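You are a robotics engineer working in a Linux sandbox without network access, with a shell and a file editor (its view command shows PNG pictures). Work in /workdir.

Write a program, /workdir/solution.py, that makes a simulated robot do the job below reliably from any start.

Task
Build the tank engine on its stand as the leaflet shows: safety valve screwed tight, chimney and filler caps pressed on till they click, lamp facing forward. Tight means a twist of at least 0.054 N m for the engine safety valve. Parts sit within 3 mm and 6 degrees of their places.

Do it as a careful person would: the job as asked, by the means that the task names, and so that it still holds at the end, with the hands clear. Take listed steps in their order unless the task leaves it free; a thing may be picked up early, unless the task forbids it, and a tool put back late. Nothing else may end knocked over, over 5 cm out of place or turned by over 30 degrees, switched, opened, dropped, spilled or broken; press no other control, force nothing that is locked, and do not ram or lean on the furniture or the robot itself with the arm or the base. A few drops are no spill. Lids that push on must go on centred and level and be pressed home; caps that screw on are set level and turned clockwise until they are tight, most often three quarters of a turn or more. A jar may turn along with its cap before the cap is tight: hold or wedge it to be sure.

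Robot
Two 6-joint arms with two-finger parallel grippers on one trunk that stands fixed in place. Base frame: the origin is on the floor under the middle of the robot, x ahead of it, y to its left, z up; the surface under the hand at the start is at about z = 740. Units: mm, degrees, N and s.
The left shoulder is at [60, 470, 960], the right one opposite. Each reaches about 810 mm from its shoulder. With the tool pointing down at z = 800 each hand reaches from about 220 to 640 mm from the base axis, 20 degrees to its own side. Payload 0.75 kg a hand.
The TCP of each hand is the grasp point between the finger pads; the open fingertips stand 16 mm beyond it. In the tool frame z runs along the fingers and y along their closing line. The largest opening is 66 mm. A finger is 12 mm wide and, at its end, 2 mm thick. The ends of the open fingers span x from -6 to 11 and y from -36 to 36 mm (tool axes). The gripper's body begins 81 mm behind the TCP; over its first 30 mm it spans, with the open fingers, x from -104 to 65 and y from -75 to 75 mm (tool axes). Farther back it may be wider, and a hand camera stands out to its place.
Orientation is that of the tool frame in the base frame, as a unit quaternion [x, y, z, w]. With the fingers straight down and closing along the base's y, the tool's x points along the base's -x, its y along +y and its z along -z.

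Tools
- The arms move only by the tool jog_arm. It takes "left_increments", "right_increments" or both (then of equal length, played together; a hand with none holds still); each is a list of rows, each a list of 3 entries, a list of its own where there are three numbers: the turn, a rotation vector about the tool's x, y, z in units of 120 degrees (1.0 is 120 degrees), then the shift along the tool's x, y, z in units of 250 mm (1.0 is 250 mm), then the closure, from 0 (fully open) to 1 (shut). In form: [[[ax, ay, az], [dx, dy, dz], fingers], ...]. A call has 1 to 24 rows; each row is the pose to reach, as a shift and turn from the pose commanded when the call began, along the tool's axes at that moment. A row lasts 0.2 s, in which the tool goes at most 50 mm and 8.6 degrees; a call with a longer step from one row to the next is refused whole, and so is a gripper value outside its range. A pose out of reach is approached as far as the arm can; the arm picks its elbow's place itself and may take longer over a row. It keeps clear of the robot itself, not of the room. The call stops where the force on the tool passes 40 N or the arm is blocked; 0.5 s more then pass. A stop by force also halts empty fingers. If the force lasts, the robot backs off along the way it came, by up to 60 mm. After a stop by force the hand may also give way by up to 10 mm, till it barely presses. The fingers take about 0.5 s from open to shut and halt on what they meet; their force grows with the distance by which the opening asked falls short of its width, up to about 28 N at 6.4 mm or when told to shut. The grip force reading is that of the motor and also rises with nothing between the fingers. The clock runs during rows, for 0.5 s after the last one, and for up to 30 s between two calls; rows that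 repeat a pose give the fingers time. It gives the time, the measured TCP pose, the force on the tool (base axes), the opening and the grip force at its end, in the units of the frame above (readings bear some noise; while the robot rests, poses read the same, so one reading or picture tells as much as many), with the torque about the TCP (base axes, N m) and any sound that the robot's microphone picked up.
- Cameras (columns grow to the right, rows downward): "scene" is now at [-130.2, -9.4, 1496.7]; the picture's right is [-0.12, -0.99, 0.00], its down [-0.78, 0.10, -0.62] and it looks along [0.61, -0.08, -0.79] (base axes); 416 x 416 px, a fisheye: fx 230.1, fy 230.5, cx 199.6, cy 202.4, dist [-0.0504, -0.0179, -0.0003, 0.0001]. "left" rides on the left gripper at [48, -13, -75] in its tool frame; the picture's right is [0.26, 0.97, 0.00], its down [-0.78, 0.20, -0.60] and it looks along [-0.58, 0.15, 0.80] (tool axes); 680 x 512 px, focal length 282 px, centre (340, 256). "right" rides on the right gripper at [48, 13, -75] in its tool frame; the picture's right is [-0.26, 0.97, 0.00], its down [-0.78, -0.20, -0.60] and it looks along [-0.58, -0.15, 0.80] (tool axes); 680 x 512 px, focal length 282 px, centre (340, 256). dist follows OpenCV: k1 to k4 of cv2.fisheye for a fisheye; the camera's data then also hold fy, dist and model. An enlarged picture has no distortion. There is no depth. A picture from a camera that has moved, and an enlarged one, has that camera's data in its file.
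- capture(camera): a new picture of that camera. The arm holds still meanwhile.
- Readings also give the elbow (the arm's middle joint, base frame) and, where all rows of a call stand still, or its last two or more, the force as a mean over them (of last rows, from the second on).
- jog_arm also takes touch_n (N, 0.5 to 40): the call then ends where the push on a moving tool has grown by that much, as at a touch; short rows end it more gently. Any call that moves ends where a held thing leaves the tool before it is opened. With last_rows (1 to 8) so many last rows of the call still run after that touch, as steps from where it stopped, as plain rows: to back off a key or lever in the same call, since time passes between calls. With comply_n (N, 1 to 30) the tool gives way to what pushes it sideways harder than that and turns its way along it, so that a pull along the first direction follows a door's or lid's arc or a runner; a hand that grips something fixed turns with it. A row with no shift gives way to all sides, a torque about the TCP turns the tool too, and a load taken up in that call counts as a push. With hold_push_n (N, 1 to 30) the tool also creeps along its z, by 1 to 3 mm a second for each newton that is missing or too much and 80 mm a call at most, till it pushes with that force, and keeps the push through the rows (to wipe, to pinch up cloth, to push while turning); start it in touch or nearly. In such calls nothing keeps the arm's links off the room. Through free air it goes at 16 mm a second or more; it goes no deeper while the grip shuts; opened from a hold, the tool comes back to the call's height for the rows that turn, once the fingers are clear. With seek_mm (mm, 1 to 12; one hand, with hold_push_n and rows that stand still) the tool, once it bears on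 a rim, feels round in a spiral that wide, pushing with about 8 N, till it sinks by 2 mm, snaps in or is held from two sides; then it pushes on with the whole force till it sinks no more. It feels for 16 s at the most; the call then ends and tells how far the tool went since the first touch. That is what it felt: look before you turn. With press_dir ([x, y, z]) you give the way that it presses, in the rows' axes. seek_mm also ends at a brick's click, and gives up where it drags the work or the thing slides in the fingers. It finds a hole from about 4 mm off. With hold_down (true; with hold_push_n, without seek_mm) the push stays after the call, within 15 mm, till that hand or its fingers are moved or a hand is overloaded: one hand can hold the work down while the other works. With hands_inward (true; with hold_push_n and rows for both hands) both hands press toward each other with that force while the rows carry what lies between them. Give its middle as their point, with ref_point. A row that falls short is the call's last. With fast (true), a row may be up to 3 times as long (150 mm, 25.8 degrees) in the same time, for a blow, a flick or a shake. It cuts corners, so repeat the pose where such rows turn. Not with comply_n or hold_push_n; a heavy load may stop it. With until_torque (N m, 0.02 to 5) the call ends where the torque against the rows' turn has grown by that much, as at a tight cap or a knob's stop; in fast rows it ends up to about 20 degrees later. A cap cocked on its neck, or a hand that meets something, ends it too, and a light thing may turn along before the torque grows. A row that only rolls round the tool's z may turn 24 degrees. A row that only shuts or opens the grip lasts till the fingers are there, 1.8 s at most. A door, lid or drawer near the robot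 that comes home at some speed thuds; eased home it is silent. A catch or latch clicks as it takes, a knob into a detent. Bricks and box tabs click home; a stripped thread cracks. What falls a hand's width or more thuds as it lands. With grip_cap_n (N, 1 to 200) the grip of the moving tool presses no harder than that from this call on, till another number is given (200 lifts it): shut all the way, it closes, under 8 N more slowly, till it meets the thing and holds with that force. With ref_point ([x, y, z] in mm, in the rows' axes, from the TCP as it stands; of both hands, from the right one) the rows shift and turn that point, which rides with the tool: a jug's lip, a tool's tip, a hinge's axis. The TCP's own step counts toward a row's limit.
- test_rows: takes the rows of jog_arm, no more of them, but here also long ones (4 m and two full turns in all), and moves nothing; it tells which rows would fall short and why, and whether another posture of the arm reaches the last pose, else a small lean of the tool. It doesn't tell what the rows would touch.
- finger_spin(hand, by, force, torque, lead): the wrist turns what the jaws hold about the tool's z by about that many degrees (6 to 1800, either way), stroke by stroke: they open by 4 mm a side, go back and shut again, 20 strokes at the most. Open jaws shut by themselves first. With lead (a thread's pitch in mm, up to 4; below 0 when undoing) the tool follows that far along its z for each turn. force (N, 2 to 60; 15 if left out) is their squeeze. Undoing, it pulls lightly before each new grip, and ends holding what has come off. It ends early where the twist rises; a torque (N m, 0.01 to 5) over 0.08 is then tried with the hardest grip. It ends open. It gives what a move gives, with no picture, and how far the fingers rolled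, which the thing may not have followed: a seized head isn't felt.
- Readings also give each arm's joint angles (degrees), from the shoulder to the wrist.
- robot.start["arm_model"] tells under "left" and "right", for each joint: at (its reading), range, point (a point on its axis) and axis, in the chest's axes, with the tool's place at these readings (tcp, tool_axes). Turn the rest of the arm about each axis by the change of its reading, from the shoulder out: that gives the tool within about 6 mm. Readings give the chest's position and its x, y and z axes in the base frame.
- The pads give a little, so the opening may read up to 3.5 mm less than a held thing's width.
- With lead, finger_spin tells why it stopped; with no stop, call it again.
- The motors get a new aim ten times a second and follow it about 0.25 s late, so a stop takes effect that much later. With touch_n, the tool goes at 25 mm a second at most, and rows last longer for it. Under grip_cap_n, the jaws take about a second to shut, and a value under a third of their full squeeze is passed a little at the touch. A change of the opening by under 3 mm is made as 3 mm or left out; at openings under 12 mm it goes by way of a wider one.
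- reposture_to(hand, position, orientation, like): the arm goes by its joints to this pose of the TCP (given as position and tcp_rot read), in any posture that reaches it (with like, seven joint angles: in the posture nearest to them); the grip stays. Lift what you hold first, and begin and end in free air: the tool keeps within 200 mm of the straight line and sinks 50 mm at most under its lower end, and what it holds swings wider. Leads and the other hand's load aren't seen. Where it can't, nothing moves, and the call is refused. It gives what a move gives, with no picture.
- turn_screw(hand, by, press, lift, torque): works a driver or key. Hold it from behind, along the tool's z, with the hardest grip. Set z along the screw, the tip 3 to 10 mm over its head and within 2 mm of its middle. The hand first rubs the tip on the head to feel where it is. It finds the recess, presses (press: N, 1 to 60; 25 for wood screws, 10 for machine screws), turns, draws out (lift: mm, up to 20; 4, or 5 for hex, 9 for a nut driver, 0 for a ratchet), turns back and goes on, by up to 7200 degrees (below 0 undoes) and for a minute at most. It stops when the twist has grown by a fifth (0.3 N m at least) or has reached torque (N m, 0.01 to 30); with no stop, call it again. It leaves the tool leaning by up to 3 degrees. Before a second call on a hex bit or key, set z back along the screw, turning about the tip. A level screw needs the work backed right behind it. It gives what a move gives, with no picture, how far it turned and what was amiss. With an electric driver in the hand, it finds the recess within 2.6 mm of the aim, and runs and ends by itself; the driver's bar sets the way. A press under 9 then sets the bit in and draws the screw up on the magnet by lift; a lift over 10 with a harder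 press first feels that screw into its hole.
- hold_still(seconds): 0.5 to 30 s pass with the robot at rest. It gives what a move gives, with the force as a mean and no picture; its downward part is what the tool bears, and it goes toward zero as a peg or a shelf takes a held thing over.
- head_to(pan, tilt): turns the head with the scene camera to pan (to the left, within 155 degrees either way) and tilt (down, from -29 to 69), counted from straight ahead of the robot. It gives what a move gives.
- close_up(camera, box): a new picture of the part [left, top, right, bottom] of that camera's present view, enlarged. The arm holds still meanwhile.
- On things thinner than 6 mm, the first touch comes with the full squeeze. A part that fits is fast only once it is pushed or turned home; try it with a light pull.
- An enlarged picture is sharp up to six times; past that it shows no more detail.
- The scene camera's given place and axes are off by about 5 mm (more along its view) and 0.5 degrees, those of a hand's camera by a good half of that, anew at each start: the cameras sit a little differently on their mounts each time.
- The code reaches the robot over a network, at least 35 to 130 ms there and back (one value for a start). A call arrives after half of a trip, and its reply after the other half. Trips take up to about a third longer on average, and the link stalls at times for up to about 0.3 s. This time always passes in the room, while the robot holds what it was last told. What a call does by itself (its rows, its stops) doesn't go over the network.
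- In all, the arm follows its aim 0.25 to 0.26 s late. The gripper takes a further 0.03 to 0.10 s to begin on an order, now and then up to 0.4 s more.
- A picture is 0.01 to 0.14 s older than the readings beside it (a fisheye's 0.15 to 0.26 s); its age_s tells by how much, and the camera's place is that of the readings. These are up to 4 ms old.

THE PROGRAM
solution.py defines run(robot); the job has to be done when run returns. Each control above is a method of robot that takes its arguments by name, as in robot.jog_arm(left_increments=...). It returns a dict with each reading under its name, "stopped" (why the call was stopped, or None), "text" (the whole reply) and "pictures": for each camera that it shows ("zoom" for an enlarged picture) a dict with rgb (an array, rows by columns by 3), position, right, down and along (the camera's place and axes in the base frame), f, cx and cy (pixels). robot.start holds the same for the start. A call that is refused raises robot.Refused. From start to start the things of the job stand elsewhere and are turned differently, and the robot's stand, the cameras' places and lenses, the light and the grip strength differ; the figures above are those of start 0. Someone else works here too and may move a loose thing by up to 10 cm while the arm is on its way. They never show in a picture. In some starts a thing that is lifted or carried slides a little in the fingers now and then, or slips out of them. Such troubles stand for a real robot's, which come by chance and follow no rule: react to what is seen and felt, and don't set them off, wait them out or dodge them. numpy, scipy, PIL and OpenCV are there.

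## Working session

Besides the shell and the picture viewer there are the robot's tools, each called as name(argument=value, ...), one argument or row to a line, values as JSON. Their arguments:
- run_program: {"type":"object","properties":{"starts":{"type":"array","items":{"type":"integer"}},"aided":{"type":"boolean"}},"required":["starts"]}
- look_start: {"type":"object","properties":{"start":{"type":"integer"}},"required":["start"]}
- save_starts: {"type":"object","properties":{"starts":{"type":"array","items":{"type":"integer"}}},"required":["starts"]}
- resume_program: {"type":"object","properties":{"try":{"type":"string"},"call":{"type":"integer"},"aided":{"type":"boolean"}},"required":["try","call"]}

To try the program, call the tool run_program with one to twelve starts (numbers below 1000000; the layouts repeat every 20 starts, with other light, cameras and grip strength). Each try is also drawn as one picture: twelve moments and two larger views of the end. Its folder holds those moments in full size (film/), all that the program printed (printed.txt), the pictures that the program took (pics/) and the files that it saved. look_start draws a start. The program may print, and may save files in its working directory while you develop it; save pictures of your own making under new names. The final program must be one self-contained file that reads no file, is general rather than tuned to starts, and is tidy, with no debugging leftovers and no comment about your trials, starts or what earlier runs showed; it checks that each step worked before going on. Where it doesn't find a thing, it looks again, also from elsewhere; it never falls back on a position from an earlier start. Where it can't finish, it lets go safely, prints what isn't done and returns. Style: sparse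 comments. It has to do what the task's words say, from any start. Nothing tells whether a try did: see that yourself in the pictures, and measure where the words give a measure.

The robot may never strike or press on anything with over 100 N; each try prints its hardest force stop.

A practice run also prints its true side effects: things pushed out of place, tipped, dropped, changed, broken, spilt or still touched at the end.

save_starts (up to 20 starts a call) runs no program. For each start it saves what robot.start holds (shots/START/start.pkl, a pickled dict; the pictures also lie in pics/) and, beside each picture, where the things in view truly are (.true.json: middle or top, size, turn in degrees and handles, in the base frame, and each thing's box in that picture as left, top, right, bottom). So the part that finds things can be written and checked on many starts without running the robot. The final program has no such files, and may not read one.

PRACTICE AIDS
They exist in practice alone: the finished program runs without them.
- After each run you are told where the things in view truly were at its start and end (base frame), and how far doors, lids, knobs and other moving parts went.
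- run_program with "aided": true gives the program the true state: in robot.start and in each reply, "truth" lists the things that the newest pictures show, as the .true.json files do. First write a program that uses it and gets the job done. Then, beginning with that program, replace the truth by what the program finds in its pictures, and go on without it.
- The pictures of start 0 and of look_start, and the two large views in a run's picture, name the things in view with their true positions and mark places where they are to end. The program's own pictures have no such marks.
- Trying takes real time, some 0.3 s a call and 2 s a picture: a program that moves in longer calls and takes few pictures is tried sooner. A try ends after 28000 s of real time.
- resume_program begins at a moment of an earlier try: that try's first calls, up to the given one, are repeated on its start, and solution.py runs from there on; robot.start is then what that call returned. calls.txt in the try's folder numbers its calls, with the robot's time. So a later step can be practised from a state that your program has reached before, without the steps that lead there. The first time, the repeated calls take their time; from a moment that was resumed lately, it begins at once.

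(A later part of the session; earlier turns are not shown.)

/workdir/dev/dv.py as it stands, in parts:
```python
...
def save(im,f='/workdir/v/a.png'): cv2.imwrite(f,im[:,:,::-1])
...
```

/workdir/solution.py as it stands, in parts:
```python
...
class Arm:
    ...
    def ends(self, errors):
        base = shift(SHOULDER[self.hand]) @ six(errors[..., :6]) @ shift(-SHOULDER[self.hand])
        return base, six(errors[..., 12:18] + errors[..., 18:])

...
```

View /workdir/v/a.png

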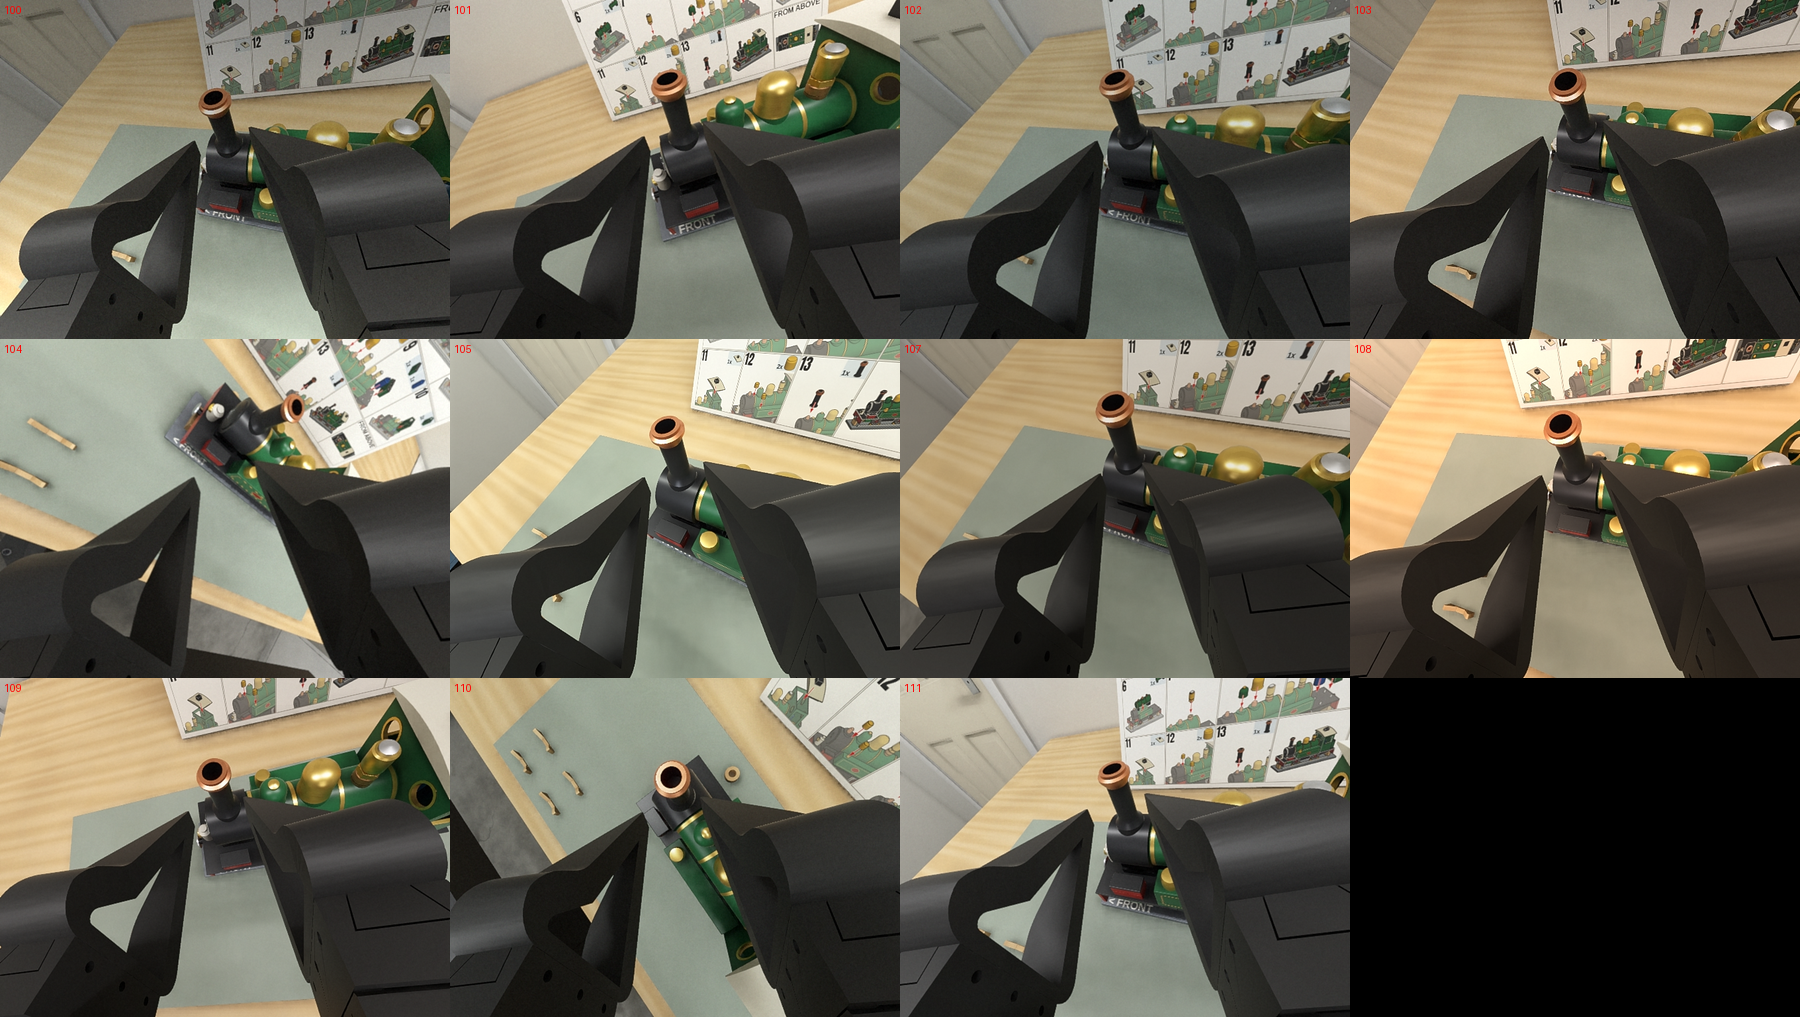

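run_program(
  starts=[112,113,114,115,116,117,118,119],
)

```text
start 112: the program ran to its end; ended at 1715 s after 977 calls; force stops 0; side effects: none; picture: runs/040_start112/film.png
truly, at the start (base frame, mm): wheelset middle [462.0, 260.0, 770.0], turned 96.0 degrees; wheelset middle [361.0, 179.0, 770.0], turned 59.0 degrees; engine chassis middle [400.0, 22.0, 770.0], turned -94.0 degrees; side tank middle [458.0, 390.0, 767.0], turned -11.0 degrees; side tank middle [515.0, 295.0, 767.0], turned -89.0 degrees; smokebox middle [731.0, 301.0, 775.0], turned 169.0 degrees; engine boiler middle [590.0, 320.0, 782.0], turned -94.0 degrees; gas tank middle [724.0, -287.0, 764.0], turned 159.0 degrees; engine cab middle [548.0, -231.0, 791.0], turned 106.0 degrees; coal bunker middle [333.0, -158.0, 767.0], turned 35.0 degrees; cab roof middle [316.0, -344.0, 758.0], turned -176.0 degrees; steam dome middle [399.0, -184.0, 762.0], turned -41.0 degrees; sand dome middle [317.0, -215.0, 751.0], turned -104.0 degrees; footplate toolbox middle [450.0, -276.0, 758.0], turned 108.0 degrees; engine chimney middle [614.0, -327.0, 759.0], turned -96.0 degrees; filler cap middle [657.0, -163.0, 746.0], turned -62.0 degrees
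truly, at the end (base frame, mm): wheelset middle [530.0, 66.0, 784.0], turned -90.0 degrees; wheelset middle [530.0, -24.0, 784.0], turned 90.0 degrees; engine chassis middle [530.0, 23.0, 796.0], turned -90.0 degrees; side tank middle [495.0, 24.0, 828.0], turned -90.0 degrees; smokebox middle [530.0, 104.0, 845.0], turned -90.0 degrees; engine boiler middle [530.0, 26.0, 843.0], turned -91.0 degrees; engine cab middle [529.0, -54.0, 852.0], turned 90.0 degrees; coal bunker middle [530.0, -88.0, 828.0], turned -90.0 degrees; cab roof middle [529.0, -54.0, 900.0], turned 90.0 degrees; sand dome middle [530.0, 64.0, 879.0], turned -15.0 degrees; head lamp middle [530.0, 134.0, 822.0], turned -90.0 degrees; footplate toolbox middle [494.0, 106.0, 819.0], turned -90.0 degrees; engine chimney middle [530.0, 101.0, 895.0], turned -162.0 degrees; filler cap middle [564.0, 64.0, 845.0], turned 177.0 degrees; filler cap middle [495.0, 64.0, 845.0], turned 145.0 degrees
The engine is built.

start 113: the program ran to its end; ended at 2152 s after 1144 calls; force stops 1, the hardest at 40 N; side effects: none; picture: runs/040_start113/film.png
truly, at the start (base frame, mm): wheelset middle [329.0, 466.0, 765.0], turned 8.0 degrees; wheelset middle [373.0, 249.0, 770.0], turned 0.0 degrees; engine chassis middle [350.0, 72.0, 770.0], turned -94.0 degrees; side tank middle [410.0, 345.0, 767.0], turned -90.0 degrees; side tank middle [477.0, 358.0, 767.0], turned 82.0 degrees; smokebox middle [635.0, 293.0, 760.0], turned -131.0 degrees; engine boiler middle [620.0, 403.0, 779.0], turned 175.0 degrees; gas tank middle [522.0, -357.0, 753.0], turned -176.0 degrees; engine cab middle [535.0, -130.0, 791.0], turned -94.0 degrees; coal bunker middle [250.0, -284.0,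 749.0], turned -167.0 degrees; cab roof middle [336.0, -150.0, 761.0], turned -18.0 degrees; steam dome middle [264.0, -195.0, 757.0], turned -87.0 degrees; head lamp middle [545.0, 123.0, 761.0], turned -13.0 degrees; footplate toolbox middle [415.0, -257.0, 758.0], turned 91.0 degrees; engine safety valve middle [534.0, 461.0, 750.0], turned 176.0 degrees; engine chimney middle [613.0, 58.0, 750.0], turned 73.0 degrees
truly, at the end (base frame, mm): engine chassis middle [480.0, 72.0, 796.0], turned -90.0 degrees; side tank middle [446.0, 73.0, 828.0], turned -90.0 degrees; side tank middle [515.0, 73.0, 828.0], turned -90.0 degrees; smokebox middle [480.0, 153.0, 845.0], turned -90.0 degrees; engine boiler middle [480.0, 75.0, 843.0], turned -90.0 degrees; gas tank middle [480.0, -5.0, 834.0], turned 49.0 degrees; engine cab middle [480.0, -5.0, 852.0], turned -90.0 degrees; coal bunker middle [480.0, -39.0, 828.0], turned 90.0 degrees; cab roof middle [479.0, -5.0, 900.0], turned -90.0 degrees; steam dome middle [480.0, 78.0, 881.0], turned 176.0 degrees; sand dome middle [480.0, 113.0, 879.0], turned -16.0 degrees; footplate toolbox middle [444.0, 156.0, 819.0], turned 88.0 degrees; engine safety valve middle [480.0, 42.0, 885.0], turned -5.0 degrees; engine chimney middle [480.0, 150.0, 895.0], turned 144.0 degrees; filler cap middle [446.0, 113.0, 845.0], turned -102.0 degrees; filler cap middle [515.0, 113.0, 845.0], turned 7.0 degrees
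smokebox: the left arm stopped: stopped in row 2 (left hand): the force on the tool passed its limit at 40 N (the readings are from after the stop); the commanded pose is now the measured one
The engine is built.

start 114: the program ran to its end; ended at 1626 s after 987 calls; force stops 0; side effects: none; picture: runs/040_start114/film.png
truly, at the start (base frame, mm): wheelset middle [361.0, 164.0, 770.0], turned -133.0 degrees; wheelset middle [322.0, 65.0, 765.0], turned 149.0 degrees; engine chassis middle [400.0, -178.0, 770.0], turned -94.0 degrees; side tank middle [460.0, 95.0, 767.0], turned -90.0 degrees; side tank middle [491.0, 216.0, 765.0], turned -103.0 degrees; smokebox middle [669.0, -39.0, 775.0], turned 2.0 degrees; engine boiler middle [630.0, 185.0, 779.0], turned -112.0 degrees; gas tank middle [699.0, -517.0, 764.0], turned -78.0 degrees; engine cab middle [585.0, -380.0, 791.0], turned -94.0 degrees; coal bunker middle [404.0, -504.0, 767.0], turned -3.0 degrees; cab roof middle [485.0, -474.0, 761.0], turned -163.0 degrees; steam dome middle [356.0, -575.0, 757.0], turned -12.0 degrees; sand dome middle [337.0, -470.0, 760.0], turned -34.0 degrees; footplate toolbox middle [342.0, -431.0, 758.0], turned 170.0 degrees; engine safety valve middle [564.0, 123.0, 757.0], turned 102.0 degrees; filler cap middle [655.0, -260.0, 747.0], turned 90.0 degrees
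truly, at the end (base frame, mm): wheelset middle [531.0, -224.0, 784.0], turned 90.0 degrees; wheelset middle [531.0, -134.0, 784.0], turned 90.0 degrees; engine chassis middle [532.0, -177.0, 796.0], turned -90.0 degrees; side tank middle [498.0, -176.0, 828.0], turned -90.0 degrees; side tank middle [566.0, -176.0, 828.0], turned -90.0 degrees; smokebox middle [532.0, -96.0, 845.0], turned -90.0 degrees; engine boiler middle [532.0, -174.0, 843.0], turned -90.0 degrees; engine cab middle [532.0, -254.0, 852.0], turned 90.0 degrees; cab roof middle [532.0, -255.0, 900.0], turned -90.0 degrees; sand dome middle [532.0, -137.0, 879.0], turned 103.0 degrees; head lamp middle [532.0, -66.0, 822.0], turned -89.0 degrees; footplate toolbox middle [496.0, -94.0, 819.0], turned 90.0 degrees; engine safety valve middle [532.0, -207.0, 885.0], turned 165.0 degrees; engine chimney middle [532.0, -99.0, 895.0], turned -151.0 degrees; filler cap middle [497.0, -136.0, 845.0], turned 75.0 degrees; filler cap middle [566.0, -136.0, 845.0], turned 116.0 degrees
lamp: the fingers didn't get round the lamp
lamp: the fingers didn't get round the lamp
The engine is built.

start 115: the program ran to its end; ended at 1689 s after 999 calls; force stops 0; side effects: none; picture: runs/040_start115/film.png
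truly, at the start (base frame, mm): wheelset middle [415.0, 364.0, 765.0], turned -3.0 degrees; wheelset middle [305.0, 157.0, 770.0], turned 40.0 degrees; engine chassis middle [350.0, -28.0, 770.0], turned -94.0 degrees; side tank middle [333.0, 357.0, 766.0], turned -53.0 degrees; side tank middle [465.0, 245.0, 767.0], turned -89.0 degrees; smokebox middle [608.0, 214.0, 775.0], turned 7.0 degrees; engine boiler middle [540.0, 270.0, 782.0], turned -94.0 degrees; gas tank middle [727.0, -411.0, 764.0], turned -29.0 degrees; engine cab middle [631.0, -305.0, 786.0], turned 156.0 degrees; coal bunker middle [366.0, -204.0, 767.0], turned 92.0 degrees; cab roof middle [320.0, -279.0, 761.0], turned -4.0 degrees; steam dome middle [310.0, -402.0, 762.0], turned -142.0 degrees; sand dome middle [376.0, -280.0, 760.0], turned 122.0 degrees; head lamp middle [585.0, 18.0, 761.0], turned 71.0 degrees; footplate toolbox middle [394.0, -398.0, 758.0], turned -36.0 degrees; engine safety valve middle [572.0, 142.0, 757.0], turned 73.0 degrees
truly, at the end (base frame, mm): engine chassis middle [480.0, -27.0, 796.0], turned -90.0 degrees; side tank middle [445.0, -27.0, 828.0], turned -90.0 degrees; side tank middle [514.0, -27.0, 828.0], turned -90.0 degrees; smokebox middle [480.0, 54.0, 845.0], turned -89.0 degrees; engine boiler middle [480.0, -24.0, 843.0], turned -90.0 degrees; engine cab middle [480.0, -104.0, 852.0], turned 90.0 degrees; cab roof middle [480.0, -104.0, 900.0], turned -90.0 degrees; steam dome middle [480.0, -20.0, 881.0], turned 154.0 degrees; sand dome middle [479.0, 13.0, 879.0], turned -51.0 degrees; head lamp middle [479.0, 84.0, 822.0], turned -90.0 degrees; footplate toolbox middle [444.0, 56.0, 819.0], turned -90.0 degrees; engine safety valve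 middle [480.0, -57.0, 885.0], turned 30.0 degrees; engine chimney middle [480.0, 51.0, 895.0], turned -168.0 degrees; filler cap middle [445.0, 13.0, 845.0], turned -142.0 degrees; filler cap middle [514.0, 13.0, 845.0], turned -141.0 degrees
The engine is built.

start 116: the program ran to its end; ended at 1819 s after 1061 calls; force stops 0; side effects: none; picture: runs/040_start116/film.png
truly, at the start (base frame, mm): wheelset middle [325.0, 276.0, 765.0], turned 114.0 degrees; wheelset middle [380.0, 99.0, 770.0], turned 57.0 degrees; engine chassis middle [400.0, -78.0, 770.0], turned -94.0 degrees; side tank middle [471.0, 129.0, 767.0], turned -82.0 degrees; side tank middle [515.0, 195.0, 767.0], turned -89.0 degrees; smokebox middle [666.0, 205.0, 780.0], turned -128.0 degrees; engine boiler middle [542.0, 307.0, 779.0], turned 165.0 degrees; gas tank middle [610.0, -335.0, 773.0], turned -171.0 degrees; engine cab middle [689.0, -143.0, 779.0], turned -6.0 degrees; coal bunker middle [500.0, -286.0, 767.0], turned 153.0 degrees; cab roof middle [410.0, -417.0, 761.0], turned -140.0 degrees; steam dome middle [344.0, -327.0, 762.0], turned -9.0 degrees; sand dome middle [526.0, -346.0, 760.0], turned 178.0 degrees; head lamp middle [771.0, -365.0, 752.0], turned -171.0 degrees; footplate toolbox middle [396.0, -244.0, 758.0], turned 89.0 degrees; engine safety valve middle [622.0, -219.0, 757.0], turned 91.0 degrees
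truly, at the end (base frame, mm): engine chassis middle [531.0, -77.0, 796.0], turned -90.0 degrees; side tank middle [496.0, -77.0, 828.0], turned -90.0 degrees; side tank middle [565.0, -77.0, 828.0], turned -90.0 degrees; smokebox middle [531.0, 4.0, 845.0], turned -90.0 degrees; engine boiler middle [531.0, -74.0, 843.0], turned -90.0 degrees; gas tank middle [530.0, -155.0, 834.0], turned -152.0 degrees; engine cab middle [722.0, -87.0, 762.0], turned 3.0 degrees; coal bunker middle [531.0, -187.0, 828.0], turned -90.0 degrees; cab roof middle [410.0, -417.0, 761.0], turned -140.0 degrees; steam dome middle [531.0, -71.0, 881.0], turned -45.0 degrees; sand dome middle [531.0, -37.0, 879.0], turned 88.0 degrees; head lamp middle [530.0, 34.0, 822.0], turned -90.0 degrees; footplate toolbox middle [494.0, 6.0, 819.0], turned 90.0 degrees; engine safety valve middle [531.0, -107.0, 885.0], turned 96.0 degrees; engine chimney middle [531.0, 1.0, 895.0], turned -159.0 degrees; filler cap middle [566.0, -37.0, 846.0], turned 123.0 degrees
left filler cap: the fingers missed the cap
cab: the cab isn't where it was
cab: the fingers missed the cab
cab: the cab isn't where it was
cab: the fingers missed the cab
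cab: the cab isn't where it was
cab: there is no way to bring the cab to its place
cab: there is no way to bring the cab to its place
cab: there is no way to bring the cab to its place
cab: there is no way to bring the cab to its place
cab: there is no way to bring the cab to its place
cab: there is no way to bring the cab to its place
cab: there is no way to bring the cab to its place
cab: there is no way to bring the cab to its place
cab: there is no way to bring the cab to its place
cab: there is no way to bring the cab to its place
cab: there is no way to bring the cab to its place
cab: there is no way to bring the cab to its place
cab: there is no way to bring the cab to its place
Not done: cab, roof

start 117: the program ran to its end; ended at 1733 s after 1058 calls; force stops 0; side effects: none; picture: runs/040_start117/film.png
truly, at the start (base frame, mm): wheelset middle [359.0, 190.0, 770.0], turned 120.0 degrees; wheelset middle [332.0, 407.0, 761.0], turned 93.0 degrees; engine chassis middle [400.0, -78.0, 770.0], turned -94.0 degrees; side tank middle [505.0, 100.0, 767.0], turned 11.0 degrees; side tank middle [487.0, 257.0, 767.0], turned 146.0 degrees; smokebox middle [720.0, 189.0, 775.0], turned 50.0 degrees; engine boiler middle [607.0, 306.0, 779.0], turned -26.0 degrees; gas tank middle [591.0, -365.0, 773.0], turned 13.0 degrees; engine cab middle [757.0, -358.0, 782.0], turned 94.0 degrees; coal bunker middle [317.0, -325.0, 764.0], turned -130.0 degrees; cab roof middle [375.0, -416.0, 761.0], turned 0.0 degrees; steam dome middle [366.0, -254.0, 762.0], turned 161.0 degrees; sand dome middle [418.0, -326.0, 760.0], turned -37.0 degrees; head lamp middle [613.0, -440.0, 761.0], turned -130.0 degrees; footplate toolbox middle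 [456.0, -471.0, 754.0], turned -54.0 degrees; engine safety valve middle [669.0, 84.0, 748.0], turned 97.0 degrees
truly, at the end (base frame, mm): wheelset middle [531.0, -125.0, 784.0], turned 90.0 degrees; wheelset middle [531.0, -35.0, 784.0], turned 90.0 degrees; engine chassis middle [531.0, -77.0, 796.0], turned -90.0 degrees; side tank middle [497.0, -77.0, 828.0], turned -90.0 degrees; smokebox middle [531.0, 4.0, 845.0], turned -90.0 degrees; engine boiler middle [531.0, -74.0, 843.0], turned -90.0 degrees; engine cab middle [531.0, -155.0, 852.0], turned 90.0 degrees; coal bunker middle [532.0, -188.0, 828.0], turned -90.0 degrees; cab roof middle [531.0, -155.0, 900.0], turned 90.0 degrees; sand dome middle [531.0, -37.0, 879.0], turned 28.0 degrees; footplate toolbox middle [495.0, 5.0, 819.0], turned -90.0 degrees; engine safety valve middle [531.0, -107.0, 885.0], turned -158.0 degrees; engine chimney middle [531.0, 1.0, 895.0], turned -180.0 degrees
safety valve: the fingers missed the valve
safety valve: the fingers didn't get round the valve
safety valve: the fingers didn't get round the valve
left tank: the left arm stopped: stopped in row 5 (left hand): the held thing left the tool; the commanded pose is now the measured one
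safety valve: the fingers didn't get round the valve
bunker: the right arm stopped: stopped in row 6 (right hand): the held thing left the tool; the commanded pose is now the measured one
right filler cap: the right filler cap didn't click
The engine is built.

start 118: the program ran to its end; ended at 1663 s after 967 calls; force stops 0; side effects: none; picture: runs/040_start118/film.png
truly, at the start (base frame, mm): wheelset middle [293.0, 229.0, 765.0], turned -82.0 degrees; wheelset middle [379.0, 210.0, 770.0], turned -158.0 degrees; engine chassis middle [350.0, -128.0, 770.0], turned -94.0 degrees; side tank middle [437.0, 58.0, 767.0], turned 30.0 degrees; side tank middle [471.0, 202.0, 767.0], turned 120.0 degrees; smokebox middle [683.0, 177.0, 775.0], turned 170.0 degrees; engine boiler middle [585.0, 139.0, 779.0], turned -154.0 degrees; gas tank middle [536.0, -505.0, 773.0], turned -172.0 degrees; engine cab middle [767.0, -420.0, 782.0], turned -16.0 degrees; coal bunker middle [433.0, -326.0, 767.0], turned 57.0 degrees; cab roof middle [429.0, -475.0, 761.0], turned 1.0 degrees; steam dome middle [362.0, -507.0, 762.0], turned 31.0 degrees; sand dome middle [269.0, -225.0, 751.0], turned 63.0 degrees; head lamp middle [603.0, -329.0, 752.0], turned -120.0 degrees; footplate toolbox middle [411.0, -384.0, 758.0], turned -28.0 degrees; engine safety valve middle [618.0, -246.0, 748.0], turned -57.0 degrees
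truly, at the end (base frame, mm): engine chassis middle [479.0, -128.0, 796.0], turned -90.0 degrees; side tank middle [444.0, -128.0, 828.0], turned -90.0 degrees; side tank middle [513.0, -127.0, 828.0], turned -90.0 degrees; smokebox middle [479.0, -47.0, 845.0], turned -90.0 degrees; engine boiler middle [479.0, -125.0, 843.0], turned -90.0 degrees; engine cab middle [479.0, -205.0, 852.0], turned 90.0 degrees; coal bunker middle [479.0, -239.0, 828.0], turned 90.0 degrees; cab roof middle [478.0, -206.0, 900.0], turned 90.0 degrees; sand dome middle [479.0, -88.0, 879.0], turned -11.0 degrees; head lamp middle [479.0, -17.0, 822.0], turned -90.0 degrees; engine chimney middle [479.0, -50.0, 895.0], turned -99.0 degrees; filler cap middle [513.0, -87.0, 845.0], turned -94.0 degrees
The engine is built.

start 119: the program ran to its end; ended at 1500 s after 861 calls; force stops 0; side effects: none; picture: runs/040_start119/film.png
truly, at the start (base frame, mm): wheelset middle [320.0, 377.0, 770.0], turned -25.0 degrees; wheelset middle [422.0, 271.0, 770.0], turned -95.0 degrees; engine chassis middle [350.0, 72.0, 770.0], turned -94.0 degrees; side tank middle [462.0, 352.0, 767.0], turned 76.0 degrees; side tank middle [363.0, 465.0, 764.0], turned -153.0 degrees; smokebox middle [630.0, 349.0, 775.0], turned 177.0 degrees; engine boiler middle [591.0, 435.0, 779.0], turned 21.0 degrees; gas tank middle [546.0, -223.0, 773.0], turned -150.0 degrees; engine cab middle [520.0, -373.0, 762.0], turned 83.0 degrees; coal bunker middle [423.0, -130.0, 767.0], turned -94.0 degrees; cab roof middle [307.0, -232.0, 761.0], turned -100.0 degrees; sand dome middle [286.0, -137.0, 760.0], turned -140.0 degrees; head lamp middle [489.0, -176.0, 761.0], turned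 -29.0 degrees; footplate toolbox middle [422.0, -266.0, 758.0], turned -91.0 degrees; engine chimney middle [576.0, -91.0, 759.0], turned -69.0 degrees; filler cap middle [519.0, -118.0, 755.0], turned 75.0 degrees
truly, at the end (base frame, mm): engine chassis middle [479.0, 72.0, 796.0], turned -90.0 degrees; side tank middle [514.0, 72.0, 828.0], turned -90.0 degrees; side tank middle [445.0, 73.0, 828.0], turned -90.0 degrees; smokebox middle [479.0, 153.0, 845.0], turned -90.0 degrees; engine boiler middle [479.0, 74.0, 843.0], turned -90.0 degrees; engine cab middle [479.0, -6.0, 852.0], turned 90.0 degrees; coal bunker middle [480.0, -39.0, 828.0], turned -90.0 degrees; cab roof middle [479.0, -6.0, 900.0], turned 90.0 degrees; sand dome middle [480.0, 112.0, 879.0], turned -59.0 degrees; head lamp middle [479.0, 183.0, 822.0], turned -90.0 degrees; footplate toolbox middle [443.0, 155.0, 819.0], turned -90.0 degrees; engine chimney middle [479.0, 150.0, 895.0], turned -170.0 degrees; filler cap middle [514.0, 112.0, 845.0], turned -12.0 degrees
The engine is built.
```

```bash
cd /workdir; cmp solution.py runs/040_start112/solution.py && echo same; python3 - <<'EOF'
from PIL import Image, ImageDraw
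import glob
S=[112,113,114,115,116,117,118,119]
M=Image.new('RGB',(4*400,2*330+2*301))
for i,s in enumerate(S):
    im=Image.open(sorted(glob.glob(f'runs/040_start{s}/film/*'))[-1]).crop((240,130,400,262)).resize((400,330),Image.LANCZOS)
    ImageDraw.Draw(im).text((4,4),str(s),fill='red'); M.paste(im,(i%4*400,i//4*330))
    ps=sorted(glob.glob(f'runs/040_start{s}/pics/*_right.png')+glob.glob(f'runs/040_start{s}/pics/*_left.png'),key=lambda p:int(p.split('/')[-1].split('_')[0]))
    im=Image.open(ps[-1]).convert('RGB').resize((400,301),Image.LANCZOS)
    ImageDraw.Draw(im).text((4,4),str(s),fill='red'); M.paste(im,(i%4*400,660+i//4*301))
M.save('v/ends.png')
EOF
grep -c "held thing left\|slipped out" runs/039_*/printed.txt runs/040_*/printed.txt | grep -v ":0"
```

```text
same
runs/039_start103/printed.txt:2
runs/039_start105/printed.txt:1
runs/039_start106/printed.txt:2
runs/040_start117/printed.txt:2
```

View /workdir/v/ends.png

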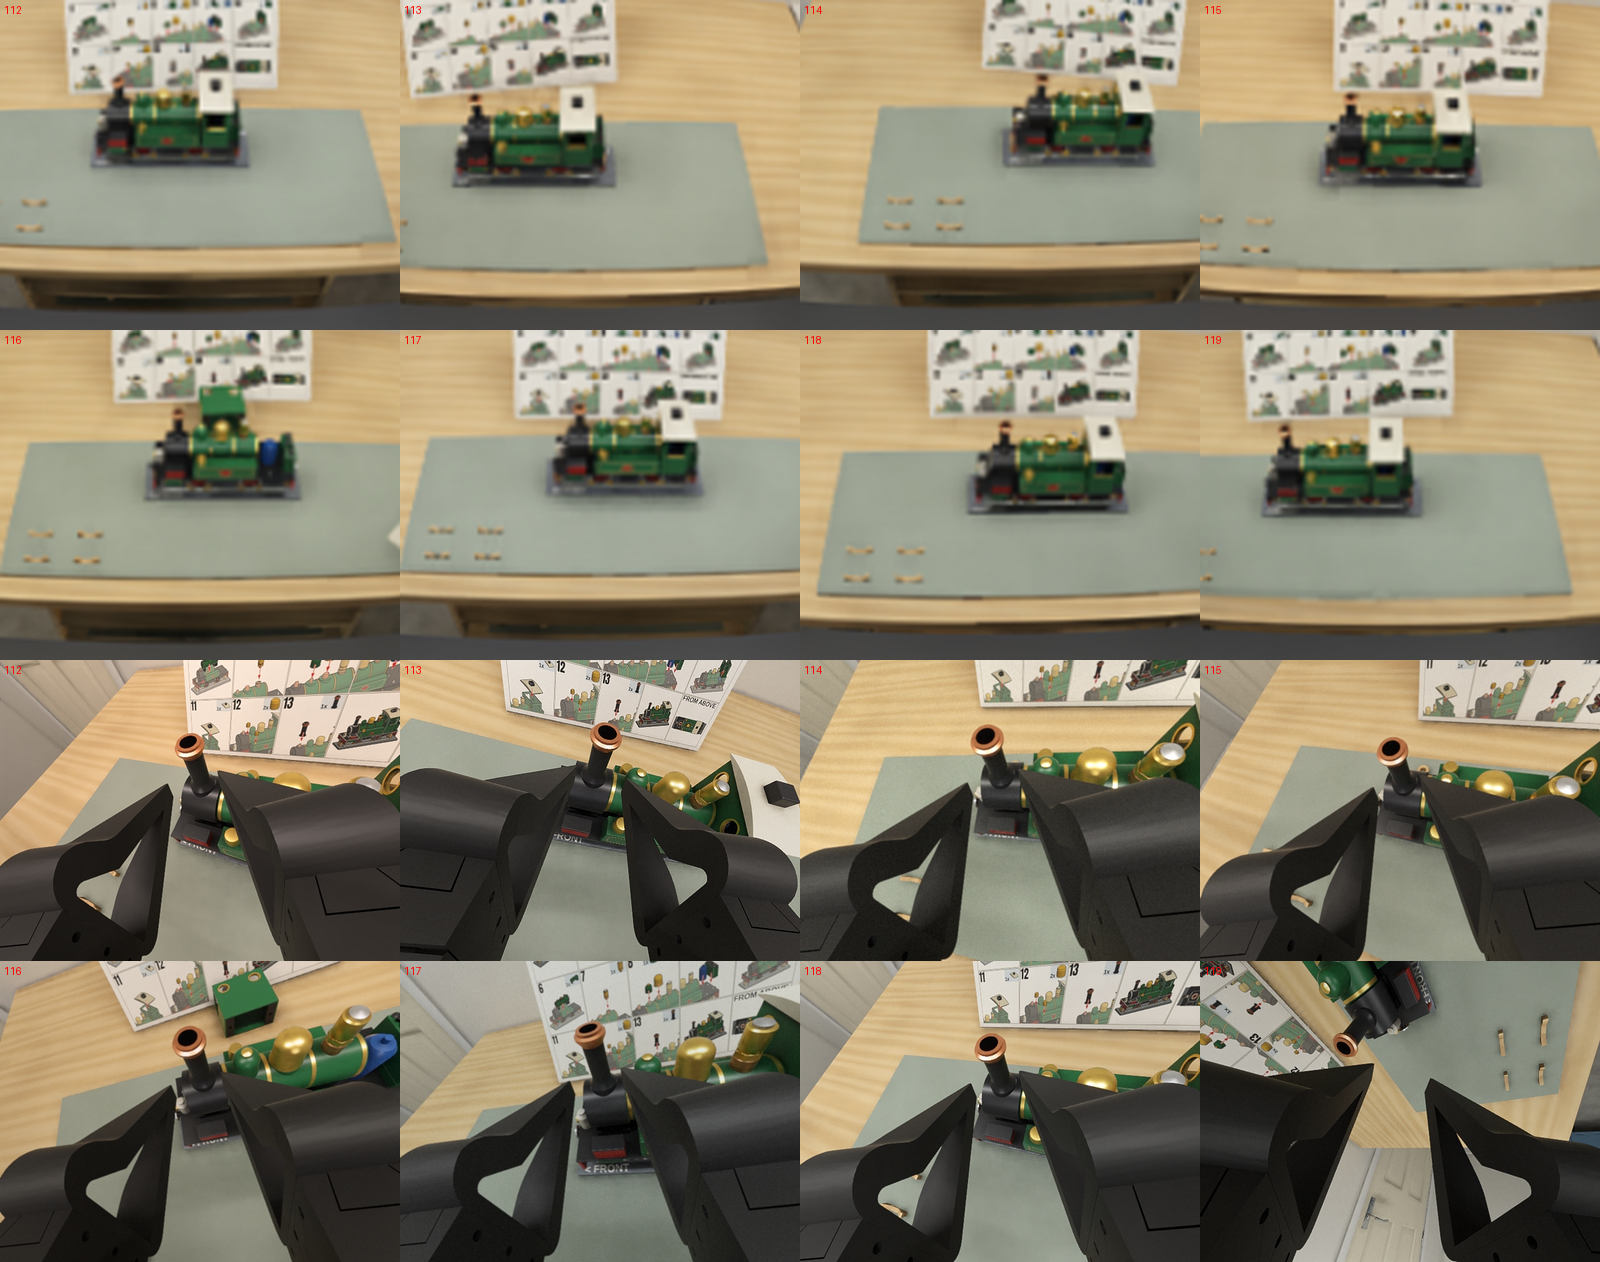

